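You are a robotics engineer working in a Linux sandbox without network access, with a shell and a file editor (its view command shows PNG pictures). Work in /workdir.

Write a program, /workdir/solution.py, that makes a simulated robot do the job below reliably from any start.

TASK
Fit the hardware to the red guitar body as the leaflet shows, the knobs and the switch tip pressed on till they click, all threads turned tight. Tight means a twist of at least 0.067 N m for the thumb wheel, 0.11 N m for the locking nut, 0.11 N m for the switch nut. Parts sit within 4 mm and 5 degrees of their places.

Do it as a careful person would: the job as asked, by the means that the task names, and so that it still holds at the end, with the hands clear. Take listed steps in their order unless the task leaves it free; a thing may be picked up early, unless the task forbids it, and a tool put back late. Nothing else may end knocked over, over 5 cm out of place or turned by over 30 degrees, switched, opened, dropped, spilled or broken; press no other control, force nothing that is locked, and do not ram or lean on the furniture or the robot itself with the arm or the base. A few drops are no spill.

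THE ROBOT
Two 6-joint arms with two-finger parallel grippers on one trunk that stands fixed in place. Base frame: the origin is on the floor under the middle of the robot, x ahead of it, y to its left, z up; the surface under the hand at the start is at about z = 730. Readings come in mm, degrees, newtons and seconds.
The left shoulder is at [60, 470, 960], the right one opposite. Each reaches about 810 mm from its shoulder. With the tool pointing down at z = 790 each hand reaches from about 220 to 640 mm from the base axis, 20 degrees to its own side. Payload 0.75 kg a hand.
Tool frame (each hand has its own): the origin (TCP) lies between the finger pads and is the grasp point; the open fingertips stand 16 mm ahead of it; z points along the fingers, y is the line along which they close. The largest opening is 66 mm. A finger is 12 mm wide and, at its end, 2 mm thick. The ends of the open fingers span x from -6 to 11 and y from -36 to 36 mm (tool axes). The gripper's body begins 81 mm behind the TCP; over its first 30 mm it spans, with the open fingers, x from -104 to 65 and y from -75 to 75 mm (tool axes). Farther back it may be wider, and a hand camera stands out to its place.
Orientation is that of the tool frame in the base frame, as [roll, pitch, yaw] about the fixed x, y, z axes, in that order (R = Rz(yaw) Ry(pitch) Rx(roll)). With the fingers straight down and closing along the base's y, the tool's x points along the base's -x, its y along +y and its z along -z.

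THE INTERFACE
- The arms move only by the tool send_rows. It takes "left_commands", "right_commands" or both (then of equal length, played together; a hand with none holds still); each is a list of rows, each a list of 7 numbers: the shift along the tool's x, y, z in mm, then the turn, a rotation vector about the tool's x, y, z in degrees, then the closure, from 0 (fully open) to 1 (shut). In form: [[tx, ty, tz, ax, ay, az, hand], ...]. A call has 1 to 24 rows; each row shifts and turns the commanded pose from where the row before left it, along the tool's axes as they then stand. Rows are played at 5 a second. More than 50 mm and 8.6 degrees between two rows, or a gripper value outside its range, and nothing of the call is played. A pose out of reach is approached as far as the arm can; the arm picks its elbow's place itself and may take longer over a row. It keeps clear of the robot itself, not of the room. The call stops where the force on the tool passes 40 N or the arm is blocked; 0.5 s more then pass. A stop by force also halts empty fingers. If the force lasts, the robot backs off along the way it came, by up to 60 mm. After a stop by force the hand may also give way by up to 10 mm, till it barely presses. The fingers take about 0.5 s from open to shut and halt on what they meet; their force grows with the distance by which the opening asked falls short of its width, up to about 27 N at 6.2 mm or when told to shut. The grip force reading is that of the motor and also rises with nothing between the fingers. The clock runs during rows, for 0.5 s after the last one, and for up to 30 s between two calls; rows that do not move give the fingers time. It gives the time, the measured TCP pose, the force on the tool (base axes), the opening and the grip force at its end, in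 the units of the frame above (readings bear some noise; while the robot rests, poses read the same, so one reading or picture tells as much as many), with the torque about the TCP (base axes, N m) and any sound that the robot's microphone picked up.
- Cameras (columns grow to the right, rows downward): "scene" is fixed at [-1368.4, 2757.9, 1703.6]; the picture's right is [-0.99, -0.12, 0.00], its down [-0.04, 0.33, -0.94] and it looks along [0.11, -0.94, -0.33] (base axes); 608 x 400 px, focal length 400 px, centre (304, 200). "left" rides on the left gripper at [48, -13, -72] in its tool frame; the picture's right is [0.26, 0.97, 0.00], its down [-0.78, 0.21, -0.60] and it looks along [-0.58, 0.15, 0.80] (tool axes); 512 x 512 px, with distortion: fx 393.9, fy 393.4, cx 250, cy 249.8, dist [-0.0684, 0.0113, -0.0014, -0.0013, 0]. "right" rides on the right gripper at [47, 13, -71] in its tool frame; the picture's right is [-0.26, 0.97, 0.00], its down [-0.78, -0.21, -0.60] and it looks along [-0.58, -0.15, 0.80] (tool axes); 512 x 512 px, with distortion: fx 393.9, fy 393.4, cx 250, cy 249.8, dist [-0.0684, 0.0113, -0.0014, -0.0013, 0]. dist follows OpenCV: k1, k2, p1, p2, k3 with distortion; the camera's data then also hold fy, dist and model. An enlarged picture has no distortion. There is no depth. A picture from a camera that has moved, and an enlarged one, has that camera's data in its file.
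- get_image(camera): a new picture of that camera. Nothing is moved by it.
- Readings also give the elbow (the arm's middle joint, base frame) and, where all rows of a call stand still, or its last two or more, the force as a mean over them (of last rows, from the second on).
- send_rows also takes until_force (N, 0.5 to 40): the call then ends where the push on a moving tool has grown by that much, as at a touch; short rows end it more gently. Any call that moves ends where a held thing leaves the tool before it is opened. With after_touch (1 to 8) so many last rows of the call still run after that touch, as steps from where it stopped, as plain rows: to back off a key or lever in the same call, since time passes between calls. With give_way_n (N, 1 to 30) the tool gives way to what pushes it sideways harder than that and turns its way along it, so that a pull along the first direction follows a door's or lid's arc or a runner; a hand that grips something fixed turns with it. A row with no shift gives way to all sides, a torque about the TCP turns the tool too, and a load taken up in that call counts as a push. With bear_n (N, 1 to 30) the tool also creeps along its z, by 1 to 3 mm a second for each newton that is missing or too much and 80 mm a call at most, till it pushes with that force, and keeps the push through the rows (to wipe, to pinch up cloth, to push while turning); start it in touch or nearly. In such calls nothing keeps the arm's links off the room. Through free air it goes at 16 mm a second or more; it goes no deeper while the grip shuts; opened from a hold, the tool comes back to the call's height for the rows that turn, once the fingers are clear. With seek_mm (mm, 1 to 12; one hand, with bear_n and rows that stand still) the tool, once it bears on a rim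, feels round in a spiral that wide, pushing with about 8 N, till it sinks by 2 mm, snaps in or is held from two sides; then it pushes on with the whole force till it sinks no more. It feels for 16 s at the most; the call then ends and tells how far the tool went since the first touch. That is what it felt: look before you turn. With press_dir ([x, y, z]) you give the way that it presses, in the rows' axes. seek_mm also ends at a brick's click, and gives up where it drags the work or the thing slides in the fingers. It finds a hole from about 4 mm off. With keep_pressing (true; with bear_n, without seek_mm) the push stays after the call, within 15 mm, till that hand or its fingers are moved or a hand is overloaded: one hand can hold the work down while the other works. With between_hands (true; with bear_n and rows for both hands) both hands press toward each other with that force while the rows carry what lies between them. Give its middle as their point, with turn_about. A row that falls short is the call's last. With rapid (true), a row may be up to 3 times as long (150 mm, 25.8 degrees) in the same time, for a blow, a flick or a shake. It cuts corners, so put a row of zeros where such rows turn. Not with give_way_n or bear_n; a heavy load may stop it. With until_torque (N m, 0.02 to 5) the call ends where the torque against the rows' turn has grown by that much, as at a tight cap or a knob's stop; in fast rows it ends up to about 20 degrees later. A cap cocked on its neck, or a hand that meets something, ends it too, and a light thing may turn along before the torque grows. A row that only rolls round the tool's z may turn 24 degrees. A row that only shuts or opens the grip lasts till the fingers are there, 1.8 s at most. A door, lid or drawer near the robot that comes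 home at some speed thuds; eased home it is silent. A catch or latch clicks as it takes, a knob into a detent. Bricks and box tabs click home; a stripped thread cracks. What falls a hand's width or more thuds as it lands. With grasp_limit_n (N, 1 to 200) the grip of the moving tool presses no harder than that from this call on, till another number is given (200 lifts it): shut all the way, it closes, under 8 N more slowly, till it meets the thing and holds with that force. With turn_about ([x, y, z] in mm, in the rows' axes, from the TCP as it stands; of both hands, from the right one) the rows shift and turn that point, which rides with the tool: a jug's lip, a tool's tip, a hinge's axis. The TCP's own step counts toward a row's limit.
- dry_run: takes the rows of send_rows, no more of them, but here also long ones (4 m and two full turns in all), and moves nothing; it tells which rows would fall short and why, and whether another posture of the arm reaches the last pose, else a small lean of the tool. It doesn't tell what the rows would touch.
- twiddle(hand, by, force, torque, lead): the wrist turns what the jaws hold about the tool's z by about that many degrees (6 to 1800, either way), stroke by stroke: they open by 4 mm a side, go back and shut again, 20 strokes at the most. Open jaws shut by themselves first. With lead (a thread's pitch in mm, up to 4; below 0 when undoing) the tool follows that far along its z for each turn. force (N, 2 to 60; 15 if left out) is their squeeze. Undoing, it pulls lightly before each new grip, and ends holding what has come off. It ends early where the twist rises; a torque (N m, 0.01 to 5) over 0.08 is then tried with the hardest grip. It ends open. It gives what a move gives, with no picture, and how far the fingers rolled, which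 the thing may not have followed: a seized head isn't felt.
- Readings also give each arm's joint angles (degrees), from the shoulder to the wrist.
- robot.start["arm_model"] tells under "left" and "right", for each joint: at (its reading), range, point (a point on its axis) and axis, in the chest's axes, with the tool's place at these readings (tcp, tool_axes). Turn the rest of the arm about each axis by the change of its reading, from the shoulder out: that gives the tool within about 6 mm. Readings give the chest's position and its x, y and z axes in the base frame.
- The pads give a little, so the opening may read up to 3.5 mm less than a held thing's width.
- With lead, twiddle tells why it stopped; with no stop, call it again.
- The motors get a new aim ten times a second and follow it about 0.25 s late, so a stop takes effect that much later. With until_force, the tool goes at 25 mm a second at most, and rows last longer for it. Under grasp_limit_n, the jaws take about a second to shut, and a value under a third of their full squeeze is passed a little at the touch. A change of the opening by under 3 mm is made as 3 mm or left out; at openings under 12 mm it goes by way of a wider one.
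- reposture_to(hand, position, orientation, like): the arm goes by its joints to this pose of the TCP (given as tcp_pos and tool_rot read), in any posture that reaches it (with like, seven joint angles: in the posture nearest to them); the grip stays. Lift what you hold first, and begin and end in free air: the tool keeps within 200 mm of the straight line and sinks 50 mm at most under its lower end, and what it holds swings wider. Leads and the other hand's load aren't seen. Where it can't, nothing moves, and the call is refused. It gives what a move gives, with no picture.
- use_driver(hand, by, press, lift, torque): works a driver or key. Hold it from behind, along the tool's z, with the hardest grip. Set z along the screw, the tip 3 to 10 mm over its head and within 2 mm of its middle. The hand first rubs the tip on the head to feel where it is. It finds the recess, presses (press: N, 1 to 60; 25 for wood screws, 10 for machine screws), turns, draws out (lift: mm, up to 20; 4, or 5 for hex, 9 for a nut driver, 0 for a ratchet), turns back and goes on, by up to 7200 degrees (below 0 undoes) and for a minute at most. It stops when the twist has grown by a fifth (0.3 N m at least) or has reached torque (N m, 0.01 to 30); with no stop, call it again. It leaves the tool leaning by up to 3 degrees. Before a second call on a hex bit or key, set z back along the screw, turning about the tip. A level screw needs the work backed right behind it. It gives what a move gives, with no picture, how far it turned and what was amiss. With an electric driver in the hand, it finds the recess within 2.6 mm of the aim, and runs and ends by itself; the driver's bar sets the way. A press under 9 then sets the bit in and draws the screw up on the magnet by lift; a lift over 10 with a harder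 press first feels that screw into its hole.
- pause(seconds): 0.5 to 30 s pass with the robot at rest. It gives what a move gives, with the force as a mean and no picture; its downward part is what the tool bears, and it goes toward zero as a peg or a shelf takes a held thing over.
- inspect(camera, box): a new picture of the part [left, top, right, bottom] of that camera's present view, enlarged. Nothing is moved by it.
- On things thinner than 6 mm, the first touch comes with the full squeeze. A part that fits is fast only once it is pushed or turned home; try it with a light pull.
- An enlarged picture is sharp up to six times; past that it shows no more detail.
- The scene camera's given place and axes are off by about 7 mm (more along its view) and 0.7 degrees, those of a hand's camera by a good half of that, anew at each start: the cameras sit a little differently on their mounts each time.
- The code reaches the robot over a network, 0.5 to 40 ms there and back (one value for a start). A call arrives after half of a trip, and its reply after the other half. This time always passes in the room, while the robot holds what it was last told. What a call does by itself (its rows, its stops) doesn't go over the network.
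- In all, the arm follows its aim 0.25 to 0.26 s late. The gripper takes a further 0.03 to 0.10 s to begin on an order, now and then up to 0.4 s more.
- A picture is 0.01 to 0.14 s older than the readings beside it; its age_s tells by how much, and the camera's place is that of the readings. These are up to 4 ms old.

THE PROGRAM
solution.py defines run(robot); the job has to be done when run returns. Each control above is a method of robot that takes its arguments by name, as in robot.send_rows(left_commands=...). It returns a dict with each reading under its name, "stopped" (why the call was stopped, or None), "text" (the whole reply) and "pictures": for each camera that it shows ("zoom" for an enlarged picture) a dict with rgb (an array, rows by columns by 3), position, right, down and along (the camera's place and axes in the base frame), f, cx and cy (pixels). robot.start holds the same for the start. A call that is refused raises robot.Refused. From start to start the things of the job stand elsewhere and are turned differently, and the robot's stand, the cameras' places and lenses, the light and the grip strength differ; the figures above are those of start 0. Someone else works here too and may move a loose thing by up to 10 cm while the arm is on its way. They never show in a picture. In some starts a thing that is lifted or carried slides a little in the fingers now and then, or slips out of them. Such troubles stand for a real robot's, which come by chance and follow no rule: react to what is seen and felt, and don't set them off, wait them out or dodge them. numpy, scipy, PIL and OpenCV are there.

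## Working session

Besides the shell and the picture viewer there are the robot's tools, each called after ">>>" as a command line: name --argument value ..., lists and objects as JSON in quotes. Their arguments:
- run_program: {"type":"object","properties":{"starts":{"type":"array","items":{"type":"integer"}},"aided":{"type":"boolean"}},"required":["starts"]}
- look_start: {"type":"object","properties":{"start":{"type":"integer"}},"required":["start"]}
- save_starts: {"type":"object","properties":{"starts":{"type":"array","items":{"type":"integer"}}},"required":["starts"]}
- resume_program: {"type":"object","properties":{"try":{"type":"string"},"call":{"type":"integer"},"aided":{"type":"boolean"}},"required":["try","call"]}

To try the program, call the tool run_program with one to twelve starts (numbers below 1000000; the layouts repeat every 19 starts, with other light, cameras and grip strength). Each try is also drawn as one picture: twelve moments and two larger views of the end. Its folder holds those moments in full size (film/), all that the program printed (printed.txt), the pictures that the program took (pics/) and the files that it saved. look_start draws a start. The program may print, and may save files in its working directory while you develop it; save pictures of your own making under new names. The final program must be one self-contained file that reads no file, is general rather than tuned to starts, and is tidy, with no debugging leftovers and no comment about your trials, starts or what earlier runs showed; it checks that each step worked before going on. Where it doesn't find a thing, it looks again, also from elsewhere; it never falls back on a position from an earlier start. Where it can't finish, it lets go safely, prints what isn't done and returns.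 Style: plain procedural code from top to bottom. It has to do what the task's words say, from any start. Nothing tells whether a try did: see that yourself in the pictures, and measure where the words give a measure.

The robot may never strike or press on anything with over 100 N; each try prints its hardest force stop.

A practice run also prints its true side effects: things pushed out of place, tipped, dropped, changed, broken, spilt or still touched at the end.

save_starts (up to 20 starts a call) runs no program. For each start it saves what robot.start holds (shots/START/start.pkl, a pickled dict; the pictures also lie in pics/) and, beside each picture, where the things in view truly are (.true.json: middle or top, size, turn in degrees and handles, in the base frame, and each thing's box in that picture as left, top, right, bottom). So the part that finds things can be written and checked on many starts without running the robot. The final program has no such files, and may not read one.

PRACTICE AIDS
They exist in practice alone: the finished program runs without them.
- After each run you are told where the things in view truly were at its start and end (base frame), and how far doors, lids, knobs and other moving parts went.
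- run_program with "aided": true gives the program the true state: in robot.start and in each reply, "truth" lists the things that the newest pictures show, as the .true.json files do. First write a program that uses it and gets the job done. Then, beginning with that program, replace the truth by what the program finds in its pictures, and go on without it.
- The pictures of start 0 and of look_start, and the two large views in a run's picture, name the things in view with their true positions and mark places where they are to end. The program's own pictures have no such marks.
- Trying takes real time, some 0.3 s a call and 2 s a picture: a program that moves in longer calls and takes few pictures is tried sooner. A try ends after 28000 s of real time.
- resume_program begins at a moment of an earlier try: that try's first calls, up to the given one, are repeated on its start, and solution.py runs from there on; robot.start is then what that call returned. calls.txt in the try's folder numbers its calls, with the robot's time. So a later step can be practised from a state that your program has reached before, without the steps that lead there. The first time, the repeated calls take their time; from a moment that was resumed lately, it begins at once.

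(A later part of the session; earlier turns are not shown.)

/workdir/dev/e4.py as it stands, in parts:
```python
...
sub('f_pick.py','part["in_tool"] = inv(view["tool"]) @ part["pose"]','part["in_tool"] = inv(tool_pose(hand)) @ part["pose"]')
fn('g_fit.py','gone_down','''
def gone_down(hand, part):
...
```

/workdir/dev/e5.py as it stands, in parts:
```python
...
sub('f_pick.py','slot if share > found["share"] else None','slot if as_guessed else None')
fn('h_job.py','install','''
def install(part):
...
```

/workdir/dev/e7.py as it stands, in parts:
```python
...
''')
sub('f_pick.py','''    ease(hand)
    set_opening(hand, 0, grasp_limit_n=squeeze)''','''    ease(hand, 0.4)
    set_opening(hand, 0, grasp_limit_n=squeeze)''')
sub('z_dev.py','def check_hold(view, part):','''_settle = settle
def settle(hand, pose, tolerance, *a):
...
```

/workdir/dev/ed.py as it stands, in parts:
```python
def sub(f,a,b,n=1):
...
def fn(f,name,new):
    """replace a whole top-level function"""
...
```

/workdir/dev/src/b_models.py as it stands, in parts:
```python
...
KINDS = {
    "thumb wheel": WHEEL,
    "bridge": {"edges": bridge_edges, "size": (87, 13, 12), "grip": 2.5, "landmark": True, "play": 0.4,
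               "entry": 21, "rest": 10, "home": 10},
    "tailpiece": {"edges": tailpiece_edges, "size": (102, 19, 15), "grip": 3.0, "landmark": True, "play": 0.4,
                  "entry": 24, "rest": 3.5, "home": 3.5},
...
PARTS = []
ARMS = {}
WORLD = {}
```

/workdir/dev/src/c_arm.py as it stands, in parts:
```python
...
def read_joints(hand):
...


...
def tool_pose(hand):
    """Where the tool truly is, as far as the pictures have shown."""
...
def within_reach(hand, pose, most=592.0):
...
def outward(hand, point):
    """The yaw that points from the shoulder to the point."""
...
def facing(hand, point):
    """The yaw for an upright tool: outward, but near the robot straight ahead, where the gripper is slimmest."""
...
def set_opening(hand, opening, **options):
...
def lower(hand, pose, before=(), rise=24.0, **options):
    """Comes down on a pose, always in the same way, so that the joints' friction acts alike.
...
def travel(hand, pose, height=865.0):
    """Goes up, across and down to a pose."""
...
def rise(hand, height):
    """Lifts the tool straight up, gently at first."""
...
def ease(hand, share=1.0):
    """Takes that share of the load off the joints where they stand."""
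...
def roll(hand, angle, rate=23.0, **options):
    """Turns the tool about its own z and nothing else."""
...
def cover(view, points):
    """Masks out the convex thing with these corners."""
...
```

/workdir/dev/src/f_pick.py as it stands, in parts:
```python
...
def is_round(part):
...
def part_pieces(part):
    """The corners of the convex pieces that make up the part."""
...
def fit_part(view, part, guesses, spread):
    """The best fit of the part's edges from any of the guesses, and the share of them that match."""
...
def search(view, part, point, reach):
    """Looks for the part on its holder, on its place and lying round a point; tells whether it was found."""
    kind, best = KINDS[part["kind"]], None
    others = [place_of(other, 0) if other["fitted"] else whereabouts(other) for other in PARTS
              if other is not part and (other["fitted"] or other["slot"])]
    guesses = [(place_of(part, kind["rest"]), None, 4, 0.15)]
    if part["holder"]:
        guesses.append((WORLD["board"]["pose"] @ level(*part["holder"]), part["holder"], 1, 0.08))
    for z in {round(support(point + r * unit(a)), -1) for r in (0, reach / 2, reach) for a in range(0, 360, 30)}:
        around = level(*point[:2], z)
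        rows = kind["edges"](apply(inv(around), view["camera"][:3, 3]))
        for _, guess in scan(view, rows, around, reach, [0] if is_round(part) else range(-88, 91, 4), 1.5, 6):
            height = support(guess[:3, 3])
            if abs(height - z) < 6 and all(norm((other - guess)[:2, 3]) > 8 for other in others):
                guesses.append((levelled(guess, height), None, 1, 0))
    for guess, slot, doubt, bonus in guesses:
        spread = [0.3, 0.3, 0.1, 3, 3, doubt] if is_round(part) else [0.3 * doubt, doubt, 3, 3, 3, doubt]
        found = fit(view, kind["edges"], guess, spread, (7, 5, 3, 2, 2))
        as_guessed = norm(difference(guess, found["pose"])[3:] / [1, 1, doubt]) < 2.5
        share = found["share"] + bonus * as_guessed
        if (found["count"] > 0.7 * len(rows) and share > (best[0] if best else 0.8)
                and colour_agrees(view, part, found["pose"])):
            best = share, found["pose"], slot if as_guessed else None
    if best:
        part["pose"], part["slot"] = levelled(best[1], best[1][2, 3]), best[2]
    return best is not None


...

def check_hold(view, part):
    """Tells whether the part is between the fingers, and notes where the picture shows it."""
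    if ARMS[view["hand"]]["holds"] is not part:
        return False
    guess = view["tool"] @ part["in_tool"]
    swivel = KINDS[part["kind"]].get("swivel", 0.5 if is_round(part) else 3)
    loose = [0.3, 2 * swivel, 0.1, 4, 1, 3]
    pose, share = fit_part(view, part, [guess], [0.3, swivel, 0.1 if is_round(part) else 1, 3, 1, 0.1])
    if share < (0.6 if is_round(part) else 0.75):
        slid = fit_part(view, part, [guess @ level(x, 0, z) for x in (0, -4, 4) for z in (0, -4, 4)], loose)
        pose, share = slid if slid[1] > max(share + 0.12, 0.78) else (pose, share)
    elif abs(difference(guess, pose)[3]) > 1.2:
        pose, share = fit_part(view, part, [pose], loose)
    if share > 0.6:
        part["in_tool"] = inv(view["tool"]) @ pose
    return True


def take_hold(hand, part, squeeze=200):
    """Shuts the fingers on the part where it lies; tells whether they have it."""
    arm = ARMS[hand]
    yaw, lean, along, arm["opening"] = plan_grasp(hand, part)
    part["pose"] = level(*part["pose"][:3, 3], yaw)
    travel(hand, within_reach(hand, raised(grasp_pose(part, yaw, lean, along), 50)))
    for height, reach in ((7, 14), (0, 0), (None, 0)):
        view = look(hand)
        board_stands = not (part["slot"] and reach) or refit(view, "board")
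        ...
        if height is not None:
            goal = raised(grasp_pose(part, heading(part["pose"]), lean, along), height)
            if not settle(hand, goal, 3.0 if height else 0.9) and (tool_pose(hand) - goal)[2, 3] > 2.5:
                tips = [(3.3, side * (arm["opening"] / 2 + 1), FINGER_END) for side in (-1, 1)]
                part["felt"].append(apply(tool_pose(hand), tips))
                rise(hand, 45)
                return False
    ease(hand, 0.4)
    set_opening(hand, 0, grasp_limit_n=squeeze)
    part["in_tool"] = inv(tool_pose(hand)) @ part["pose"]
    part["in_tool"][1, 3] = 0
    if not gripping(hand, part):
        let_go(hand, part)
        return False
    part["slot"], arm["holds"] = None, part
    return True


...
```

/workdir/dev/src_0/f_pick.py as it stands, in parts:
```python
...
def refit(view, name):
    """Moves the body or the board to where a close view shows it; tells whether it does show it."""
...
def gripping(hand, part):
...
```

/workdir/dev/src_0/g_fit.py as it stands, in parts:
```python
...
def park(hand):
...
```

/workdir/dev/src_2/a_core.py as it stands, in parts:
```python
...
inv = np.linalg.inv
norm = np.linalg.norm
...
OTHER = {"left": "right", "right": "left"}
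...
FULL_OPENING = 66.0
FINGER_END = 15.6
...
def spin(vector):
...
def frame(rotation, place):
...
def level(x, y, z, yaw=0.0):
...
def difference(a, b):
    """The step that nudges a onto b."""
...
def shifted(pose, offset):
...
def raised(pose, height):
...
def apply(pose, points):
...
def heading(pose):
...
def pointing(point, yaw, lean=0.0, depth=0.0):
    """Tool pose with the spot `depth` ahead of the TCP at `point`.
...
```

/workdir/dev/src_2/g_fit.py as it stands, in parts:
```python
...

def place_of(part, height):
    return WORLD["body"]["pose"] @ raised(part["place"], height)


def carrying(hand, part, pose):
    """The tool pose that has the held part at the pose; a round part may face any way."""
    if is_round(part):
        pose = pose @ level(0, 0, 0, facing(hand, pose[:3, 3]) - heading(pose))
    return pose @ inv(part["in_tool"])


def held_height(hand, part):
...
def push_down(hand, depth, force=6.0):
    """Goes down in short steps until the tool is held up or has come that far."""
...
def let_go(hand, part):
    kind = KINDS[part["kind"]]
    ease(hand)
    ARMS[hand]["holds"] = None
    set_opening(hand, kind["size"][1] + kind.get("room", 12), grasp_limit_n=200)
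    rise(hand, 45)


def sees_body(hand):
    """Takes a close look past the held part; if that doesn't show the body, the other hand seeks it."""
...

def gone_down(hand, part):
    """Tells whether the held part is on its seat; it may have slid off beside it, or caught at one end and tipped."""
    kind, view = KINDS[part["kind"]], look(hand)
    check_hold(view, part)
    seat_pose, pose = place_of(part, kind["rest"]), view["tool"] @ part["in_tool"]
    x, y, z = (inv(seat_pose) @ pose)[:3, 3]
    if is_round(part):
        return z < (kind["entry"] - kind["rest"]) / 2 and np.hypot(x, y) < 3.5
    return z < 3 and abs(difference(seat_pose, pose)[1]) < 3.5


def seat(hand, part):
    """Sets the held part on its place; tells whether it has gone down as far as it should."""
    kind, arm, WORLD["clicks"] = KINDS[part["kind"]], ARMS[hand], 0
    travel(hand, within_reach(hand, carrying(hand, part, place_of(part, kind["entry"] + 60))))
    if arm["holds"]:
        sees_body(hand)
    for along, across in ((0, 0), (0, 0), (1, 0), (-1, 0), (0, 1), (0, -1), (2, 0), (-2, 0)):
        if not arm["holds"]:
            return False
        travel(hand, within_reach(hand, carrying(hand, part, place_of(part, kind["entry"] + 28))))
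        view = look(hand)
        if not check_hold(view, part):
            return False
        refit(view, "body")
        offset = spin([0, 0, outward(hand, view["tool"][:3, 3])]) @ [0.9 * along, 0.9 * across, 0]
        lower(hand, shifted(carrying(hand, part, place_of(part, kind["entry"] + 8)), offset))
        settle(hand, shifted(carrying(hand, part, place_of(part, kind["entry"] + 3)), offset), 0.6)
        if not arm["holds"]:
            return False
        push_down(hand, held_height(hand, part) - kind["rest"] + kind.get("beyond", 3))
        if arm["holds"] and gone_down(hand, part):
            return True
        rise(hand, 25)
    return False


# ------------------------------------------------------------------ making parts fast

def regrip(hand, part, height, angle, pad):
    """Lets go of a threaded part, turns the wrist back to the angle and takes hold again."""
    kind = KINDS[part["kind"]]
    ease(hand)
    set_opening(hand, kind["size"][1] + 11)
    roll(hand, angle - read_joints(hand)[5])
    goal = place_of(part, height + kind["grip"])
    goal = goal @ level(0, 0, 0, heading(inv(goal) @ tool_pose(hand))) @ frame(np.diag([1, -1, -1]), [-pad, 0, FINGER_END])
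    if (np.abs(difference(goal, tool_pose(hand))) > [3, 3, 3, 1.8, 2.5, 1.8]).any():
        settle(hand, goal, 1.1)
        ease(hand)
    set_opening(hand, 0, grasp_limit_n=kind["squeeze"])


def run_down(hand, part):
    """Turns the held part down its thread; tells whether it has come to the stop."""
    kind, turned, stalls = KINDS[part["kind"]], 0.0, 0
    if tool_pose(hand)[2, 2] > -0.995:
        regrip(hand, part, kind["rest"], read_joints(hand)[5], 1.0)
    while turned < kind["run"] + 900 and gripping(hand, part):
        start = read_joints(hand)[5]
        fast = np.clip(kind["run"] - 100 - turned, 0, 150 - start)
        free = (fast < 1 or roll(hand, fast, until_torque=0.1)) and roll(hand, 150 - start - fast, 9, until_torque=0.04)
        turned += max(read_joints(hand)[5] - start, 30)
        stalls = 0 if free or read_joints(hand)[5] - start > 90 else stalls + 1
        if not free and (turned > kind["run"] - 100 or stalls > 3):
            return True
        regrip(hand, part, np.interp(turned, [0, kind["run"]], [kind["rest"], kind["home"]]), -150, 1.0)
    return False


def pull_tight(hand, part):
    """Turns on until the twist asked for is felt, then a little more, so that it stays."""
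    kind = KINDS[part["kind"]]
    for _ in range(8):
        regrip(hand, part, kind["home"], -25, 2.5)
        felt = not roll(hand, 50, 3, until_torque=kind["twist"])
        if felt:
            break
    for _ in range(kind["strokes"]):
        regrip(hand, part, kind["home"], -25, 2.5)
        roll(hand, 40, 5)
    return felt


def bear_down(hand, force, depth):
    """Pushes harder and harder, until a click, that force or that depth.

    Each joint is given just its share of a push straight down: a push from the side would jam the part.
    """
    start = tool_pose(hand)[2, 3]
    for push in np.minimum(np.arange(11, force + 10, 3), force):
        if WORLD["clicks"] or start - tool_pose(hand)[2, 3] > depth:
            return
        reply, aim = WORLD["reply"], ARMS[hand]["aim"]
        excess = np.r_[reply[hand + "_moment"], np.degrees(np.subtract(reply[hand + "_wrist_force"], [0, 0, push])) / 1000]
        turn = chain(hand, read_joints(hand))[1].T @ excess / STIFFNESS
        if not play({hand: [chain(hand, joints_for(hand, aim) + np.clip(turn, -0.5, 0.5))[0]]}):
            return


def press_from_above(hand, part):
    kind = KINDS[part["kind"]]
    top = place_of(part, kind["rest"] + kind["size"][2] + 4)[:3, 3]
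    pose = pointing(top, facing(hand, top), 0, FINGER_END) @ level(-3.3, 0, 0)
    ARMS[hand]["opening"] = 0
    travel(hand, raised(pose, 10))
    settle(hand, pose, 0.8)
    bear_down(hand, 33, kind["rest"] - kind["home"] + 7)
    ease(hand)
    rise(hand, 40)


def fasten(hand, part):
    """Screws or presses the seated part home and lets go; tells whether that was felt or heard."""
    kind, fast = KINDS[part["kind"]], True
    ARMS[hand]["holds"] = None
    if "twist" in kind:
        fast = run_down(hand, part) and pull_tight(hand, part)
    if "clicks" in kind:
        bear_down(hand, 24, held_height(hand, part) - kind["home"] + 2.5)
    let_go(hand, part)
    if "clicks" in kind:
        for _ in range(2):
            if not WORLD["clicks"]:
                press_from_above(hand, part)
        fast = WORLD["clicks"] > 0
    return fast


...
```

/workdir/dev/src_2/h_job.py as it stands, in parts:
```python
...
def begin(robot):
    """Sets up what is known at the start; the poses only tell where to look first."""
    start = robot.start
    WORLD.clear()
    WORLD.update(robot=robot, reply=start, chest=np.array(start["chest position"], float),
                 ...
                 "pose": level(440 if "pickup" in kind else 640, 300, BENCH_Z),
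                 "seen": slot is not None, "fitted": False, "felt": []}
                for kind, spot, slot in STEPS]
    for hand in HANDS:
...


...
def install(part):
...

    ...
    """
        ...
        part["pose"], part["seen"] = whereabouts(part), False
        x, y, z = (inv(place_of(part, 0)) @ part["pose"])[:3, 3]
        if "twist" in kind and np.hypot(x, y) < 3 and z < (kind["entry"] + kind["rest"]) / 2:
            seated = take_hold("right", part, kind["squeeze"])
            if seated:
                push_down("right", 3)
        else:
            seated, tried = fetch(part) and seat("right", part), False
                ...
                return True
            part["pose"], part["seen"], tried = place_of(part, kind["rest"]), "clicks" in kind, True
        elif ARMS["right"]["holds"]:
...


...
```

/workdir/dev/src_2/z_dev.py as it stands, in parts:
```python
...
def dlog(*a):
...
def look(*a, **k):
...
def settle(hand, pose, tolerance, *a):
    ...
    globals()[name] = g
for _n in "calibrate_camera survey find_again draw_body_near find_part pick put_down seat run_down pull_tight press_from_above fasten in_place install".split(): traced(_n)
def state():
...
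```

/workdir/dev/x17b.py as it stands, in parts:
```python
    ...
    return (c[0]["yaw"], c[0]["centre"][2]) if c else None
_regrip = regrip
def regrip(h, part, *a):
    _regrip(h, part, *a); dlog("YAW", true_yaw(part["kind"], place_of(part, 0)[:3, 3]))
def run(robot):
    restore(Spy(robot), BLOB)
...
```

```bash
cd /workdir/dev; cp -r src src_3; cat > e1.py <<'EOF'
from ed import *
fn('g_fit.py','place_of','''
def place_of(part, height):
    return WORLD["body"]["pose"] @ raised(part["place"], height)


def seated_pose(part):
    """Where the part sits once it has been set on its place and turned as far as it has."""
    kind = KINDS[part["kind"]]
    return place_of(part, np.interp(part["turned"], [0, kind.get("run", 1)], [kind["rest"], kind["home"]]))
''')
fn('g_fit.py','gone_down','''
def on_seat(hand, part):
    """Tells whether the held part is on its seat; it may have slid off beside it, or caught at one end and tipped."""
    kind, pose = KINDS[part["kind"]], tool_pose(hand) @ part["in_tool"]
    x, y, z = (inv(seated_pose(part)) @ pose)[:3, 3]
    if is_round(part):
        return z < (kind["entry"] - kind["rest"]) / 2 and np.hypot(x, y) < 3.5
    return z < 3 and abs(difference(seated_pose(part), pose)[1]) < 3.5
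''')
fn('g_fit.py','seat','''
def seat(hand, part):
    """Sets the held part on its place; tells whether it has gone down as far as it should."""
    kind, arm, WORLD["clicks"], part["turned"] = KINDS[part["kind"]], ARMS[hand], 0, 0.0
    travel(hand, within_reach(hand, carrying(hand, part, place_of(part, kind["entry"] + 60))))
    if arm["holds"]:
        sees_body(hand)
    for attempt, (along, across) in enumerate(((0, 0), (0, 0), (1, 0), (-1, 0), (0, 1), (0, -1), (2, 0), (-2, 0))):
        if not arm["holds"]:
            return False
        travel(hand, within_reach(hand, carrying(hand, part, place_of(part, kind["entry"] + 28))))
        view = look(hand)
        if not check_hold(view, part):
            return False
        refit(view, "body")
        offset = spin([0, 0, outward(hand, view["tool"][:3, 3])]) @ [0.9 * along, 0.9 * across, 0]
        lower(hand, shifted(carrying(hand, part, place_of(part, kind["entry"] + 8)), offset))
        settle(hand, shifted(carrying(hand, part, place_of(part, kind["entry"] + 3)), offset), 0.6)
        if not arm["holds"]:
            return False
        push_down(hand, held_height(hand, part) - kind["rest"] + kind.get("beyond", 3))
        down = on_seat(hand, part) and check_hold(look(hand), part) and on_seat(hand, part)
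        if "clicks" in kind:
            if down:
                bear_down(hand, 24, held_height(hand, part) - kind["home"] + 2.5)
            down = WORLD["clicks"] > 0 or (down and attempt > 1)
        if down:
            return True
        rise(hand, 25)
    return False
''')
fn('g_fit.py','regrip','''
def follow_thread(hand, part):
    """Moves the body to where a picture shows the part on its thread: the body creeps while threads are turned."""
    expected = seated_pose(part)
    guesses = [expected @ level(x, y, 0) for x, y in ((0, 0), (3, 0), (-3, 0), (0, 3), (0, -3))]
    pose, share = fit_part(look(hand), part, guesses, [0.1, 0.1, 0.1, 3, 3, 0.7])
    if share > 0.6:
        WORLD["body"]["pose"] = shifted(WORLD["body"]["pose"], (pose - expected)[:3, 3] * [1, 1, 0])


def regrip(hand, part, angle, pad):
    """Lets go of a part on its thread, turns the wrist to the angle and takes hold again; tells whether it has it."""
    kind = KINDS[part["kind"]]
    for _ in range(3):
        if gripping(hand, part):
            ease(hand)
        else:
            rise(hand, 20)
        set_opening(hand, kind["size"][1] + 11, grasp_limit_n=200)
        roll(hand, angle - read_joints(hand)[5])
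        follow_thread(hand, part)
        goal = raised(seated_pose(part), kind.get("turning", kind["grip"]))
        goal = goal @ level(0, 0, 0, heading(inv(goal) @ tool_pose(hand))) @ frame(np.diag([1, -1, -1]), [-pad, 0, FINGER_END])
        if (np.abs(difference(goal, tool_pose(hand))) > [3, 3, 3, 1.5, 2.5, 1.8]).any():
            settle(hand, goal, 1.1)
            ease(hand, 0.4)
        set_opening(hand, 0, grasp_limit_n=kind["squeeze"])
        if gripping(hand, part):
            return True
    return False
''')
fn('g_fit.py','run_down','''
def run_down(hand, part):
    """Turns the part down its thread; tells whether it has come to the stop."""
    kind, stalls = KINDS[part["kind"]], 0
    has_it = (gripping(hand, part) and tool_pose(hand)[2, 2] < -0.995) or regrip(hand, part, read_joints(hand)[5], 0.5)
    while has_it and part["turned"] < kind["run"] + SPARE_TURN:
        start = read_joints(hand)[5]
        fast = np.clip(kind["run"] - 100 - part["turned"], 0, 150 - start)
        free = (fast < 1 or roll(hand, fast, until_torque=0.1)) and roll(hand, 150 - start - fast, 9, until_torque=0.04)
        part["turned"] += max(read_joints(hand)[5] - start, 30)
        stalls = 0 if free or read_joints(hand)[5] - start > 90 else stalls + 1
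        if gripping(hand, part) and not free and (part["turned"] > kind["run"] - 100 or stalls > 3):
            part["turned"] = kind["run"]
            return True
        has_it = regrip(hand, part, -150, 0.5)
    return False
''')
fn('g_fit.py','pull_tight','''
def pull_tight(hand, part):
    """Turns on until the twist asked for is felt, then some strokes more, so that it stays; tells whether it did."""
    kind, felt, strokes = KINDS[part["kind"]], False, 0
    for _ in range(10 + kind["strokes"]):
        if not regrip(hand, part, -25, 2.5):
            break
        if felt:
            roll(hand, 40, 5)
            strokes += gripping(hand, part)
        else:
            felt = not roll(hand, 50, 3, until_torque=kind["twist"]) and gripping(hand, part)
        if strokes == kind["strokes"]:
            return True
    return False
''')
sub('g_fit.py','''    settle(hand, pose, 0.8)
    bear_down(hand, 33, kind["rest"] - kind["home"] + 7)
''','''    settle(hand, pose, 0.8)
    push_down(hand, 7)
    bear_down(hand, 33, kind["rest"] - kind["home"] + 3)
''')
sub('g_fit.py','''    if "clicks" in kind:
        bear_down(hand, 24, held_height(hand, part) - kind["home"] + 2.5)
    let_go(hand, part)
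''','''    let_go(hand, part)
''')
sub('g_fit.py','''# ------------------------------------------------------------------ making parts fast
''','''# ------------------------------------------------------------------ making parts fast

SPARE_TURN = 900  # a part that turns this much farther than its thread is long has not caught it

''')
sub('g_fit.py','''def bear_down(''','''def on_thread(part):
    """Tells whether the part lies on its thread, where it must not be lifted."""
    kind = KINDS[part["kind"]]
    return ("twist" in kind and part["turned"] < kind["run"] + SPARE_TURN
            and norm((part["pose"] - seated_pose(part))[:2, 3]) < 6)


def resume_turning(hand, part):
    """Takes hold of a part that lies on its thread; tells whether the fingers have it."""
    point = part["pose"][:3, 3]
    park(OTHER[hand])
    ARMS[hand]["opening"] = FULL_OPENING
    travel(hand, raised(pointing(point, facing(hand, point), 0, FINGER_END), 20))
    if not regrip(hand, part, read_joints(hand)[5], 0.5):
        let_go(hand, part)
        return False
    push_down(hand, 2)
    return True


def bear_down(''')
sub('h_job.py','''        x, y, z = (inv(place_of(part, 0)) @ part["pose"])[:3, 3]
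        if "twist" in kind and np.hypot(x, y) < 3 and z < (kind["entry"] + kind["rest"]) / 2:
            seated = take_hold("right", part, kind["squeeze"])
            if seated:
                push_down("right", 3)
''','''        if on_thread(part):
            seated = resume_turning("right", part)
''')
sub('h_job.py','''part["pose"], part["seen"], tried = place_of(part, kind["rest"]), "clicks" in kind, True''','''part["pose"], tried = seated_pose(part), True''')
sub('h_job.py','''"fitted": False, "felt": []}''','''"fitted": False, "felt": [], "turned": 0.0}''')
sub('f_pick.py','''def take_hold(hand, part, squeeze=200):''','''def take_hold(hand, part):''')
sub('f_pick.py','''grasp_limit_n=squeeze)''','''grasp_limit_n=200)''')
sub('f_pick.py','''    kind, best = KINDS[part["kind"]], None
    others =''','''    kind, best = KINDS[part["kind"]], None
    refit(view, "body")
    for other in PARTS:
        if other["fitted"] and is_round(other) and is_round(part) and other["spot"] != part["spot"]:
            cover(view, apply(place_of(other, KINDS[other["kind"]]["home"]), *part_pieces(other)))
    others =''')
sub('f_pick.py','''guesses = [(place_of(part, kind["rest"]), None, 4, 0.15)]''','''guesses = [(seated_pose(part), None, 4, 0.15)]''')
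sub('f_pick.py','''[3:] / [1, 1, doubt]) < 2.5''','''[3:] / [doubt ** 0.5, doubt ** 0.5, doubt]) < 2.5''')
sub('z_dev.py','pull_tight press_from_above','pull_tight resume_turning press_from_above')
sub('z_dev.py','''def check_hold(view, part):''','''_regrip = regrip
def regrip(hand, part, *a):
    b = WORLD["body"]["pose"]; r = _regrip(hand, part, *a); dlog("      regrip", r, "%.0f" % part["turned"], (WORLD["body"]["pose"] - b)[:2, 3], (inv(tool_pose(hand)) @ seated_pose(part))[:3, 3]); return r
def check_hold(view, part):''')
EOF
python3 e1.py; ./build.sh x0.py; sed -n '/^def install/,/^def finish/p' src/h_job.py; cat x25.py
```

```text
def install(part):
    """Fetches, seats and fastens one part; tells whether it is fast in its place.

    After any mishap it looks where the part is and goes on from there.
    """
    kind, tried = KINDS[part["kind"]], False
    for _ in range(14):
        if not part["seen"] and not find_part(part):
            return False
        part["pose"], part["seen"] = whereabouts(part), False
        if on_thread(part):
            seated = resume_turning("right", part)
        else:
            seated, tried = fetch(part) and seat("right", part), False
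        if seated:
            if fasten("right", part) and ("clicks" in kind or in_place("right", part) or tried):
                return True
            part["pose"], tried = seated_pose(part), True
        elif ARMS["right"]["holds"]:
            part["seen"] = put_down("right", part, 45)
    return False


def finish():
def run(robot):
    restore(robot, BLOB)
    part=PARTS[16]; DEV["part"]=part; part["pose"]=whereabouts(part)
    if fetch(part) and seat("right",part):
        checkpoint("seated")
        bear_down("right",20,9); look("right")
        for a in (15,15,15,-60,-15,-15):
            if WORLD["clicks"]: break
            roll("right",a,5); dlog("rolled",a); look("right")
        let_go("right",part); in_place("right",part)
```

```bash
cd /workdir/dev; cat > e1.py <<'EOF'
from ed import *
sub('g_fit.py','''kind["size"][1] + 11, grasp_limit_n=200)''','''kind["size"][1] + 11)''')
sub('h_job.py','''part["pose"], tried = seated_pose(part), True''','''part["pose"], part["seen"], tried = seated_pose(part), "clicks" in kind, True''')
EOF
python3 e1.py; ./build.sh x0.py; rm -rf src_3; cp -r src src_3
```

```text
(no output)
```

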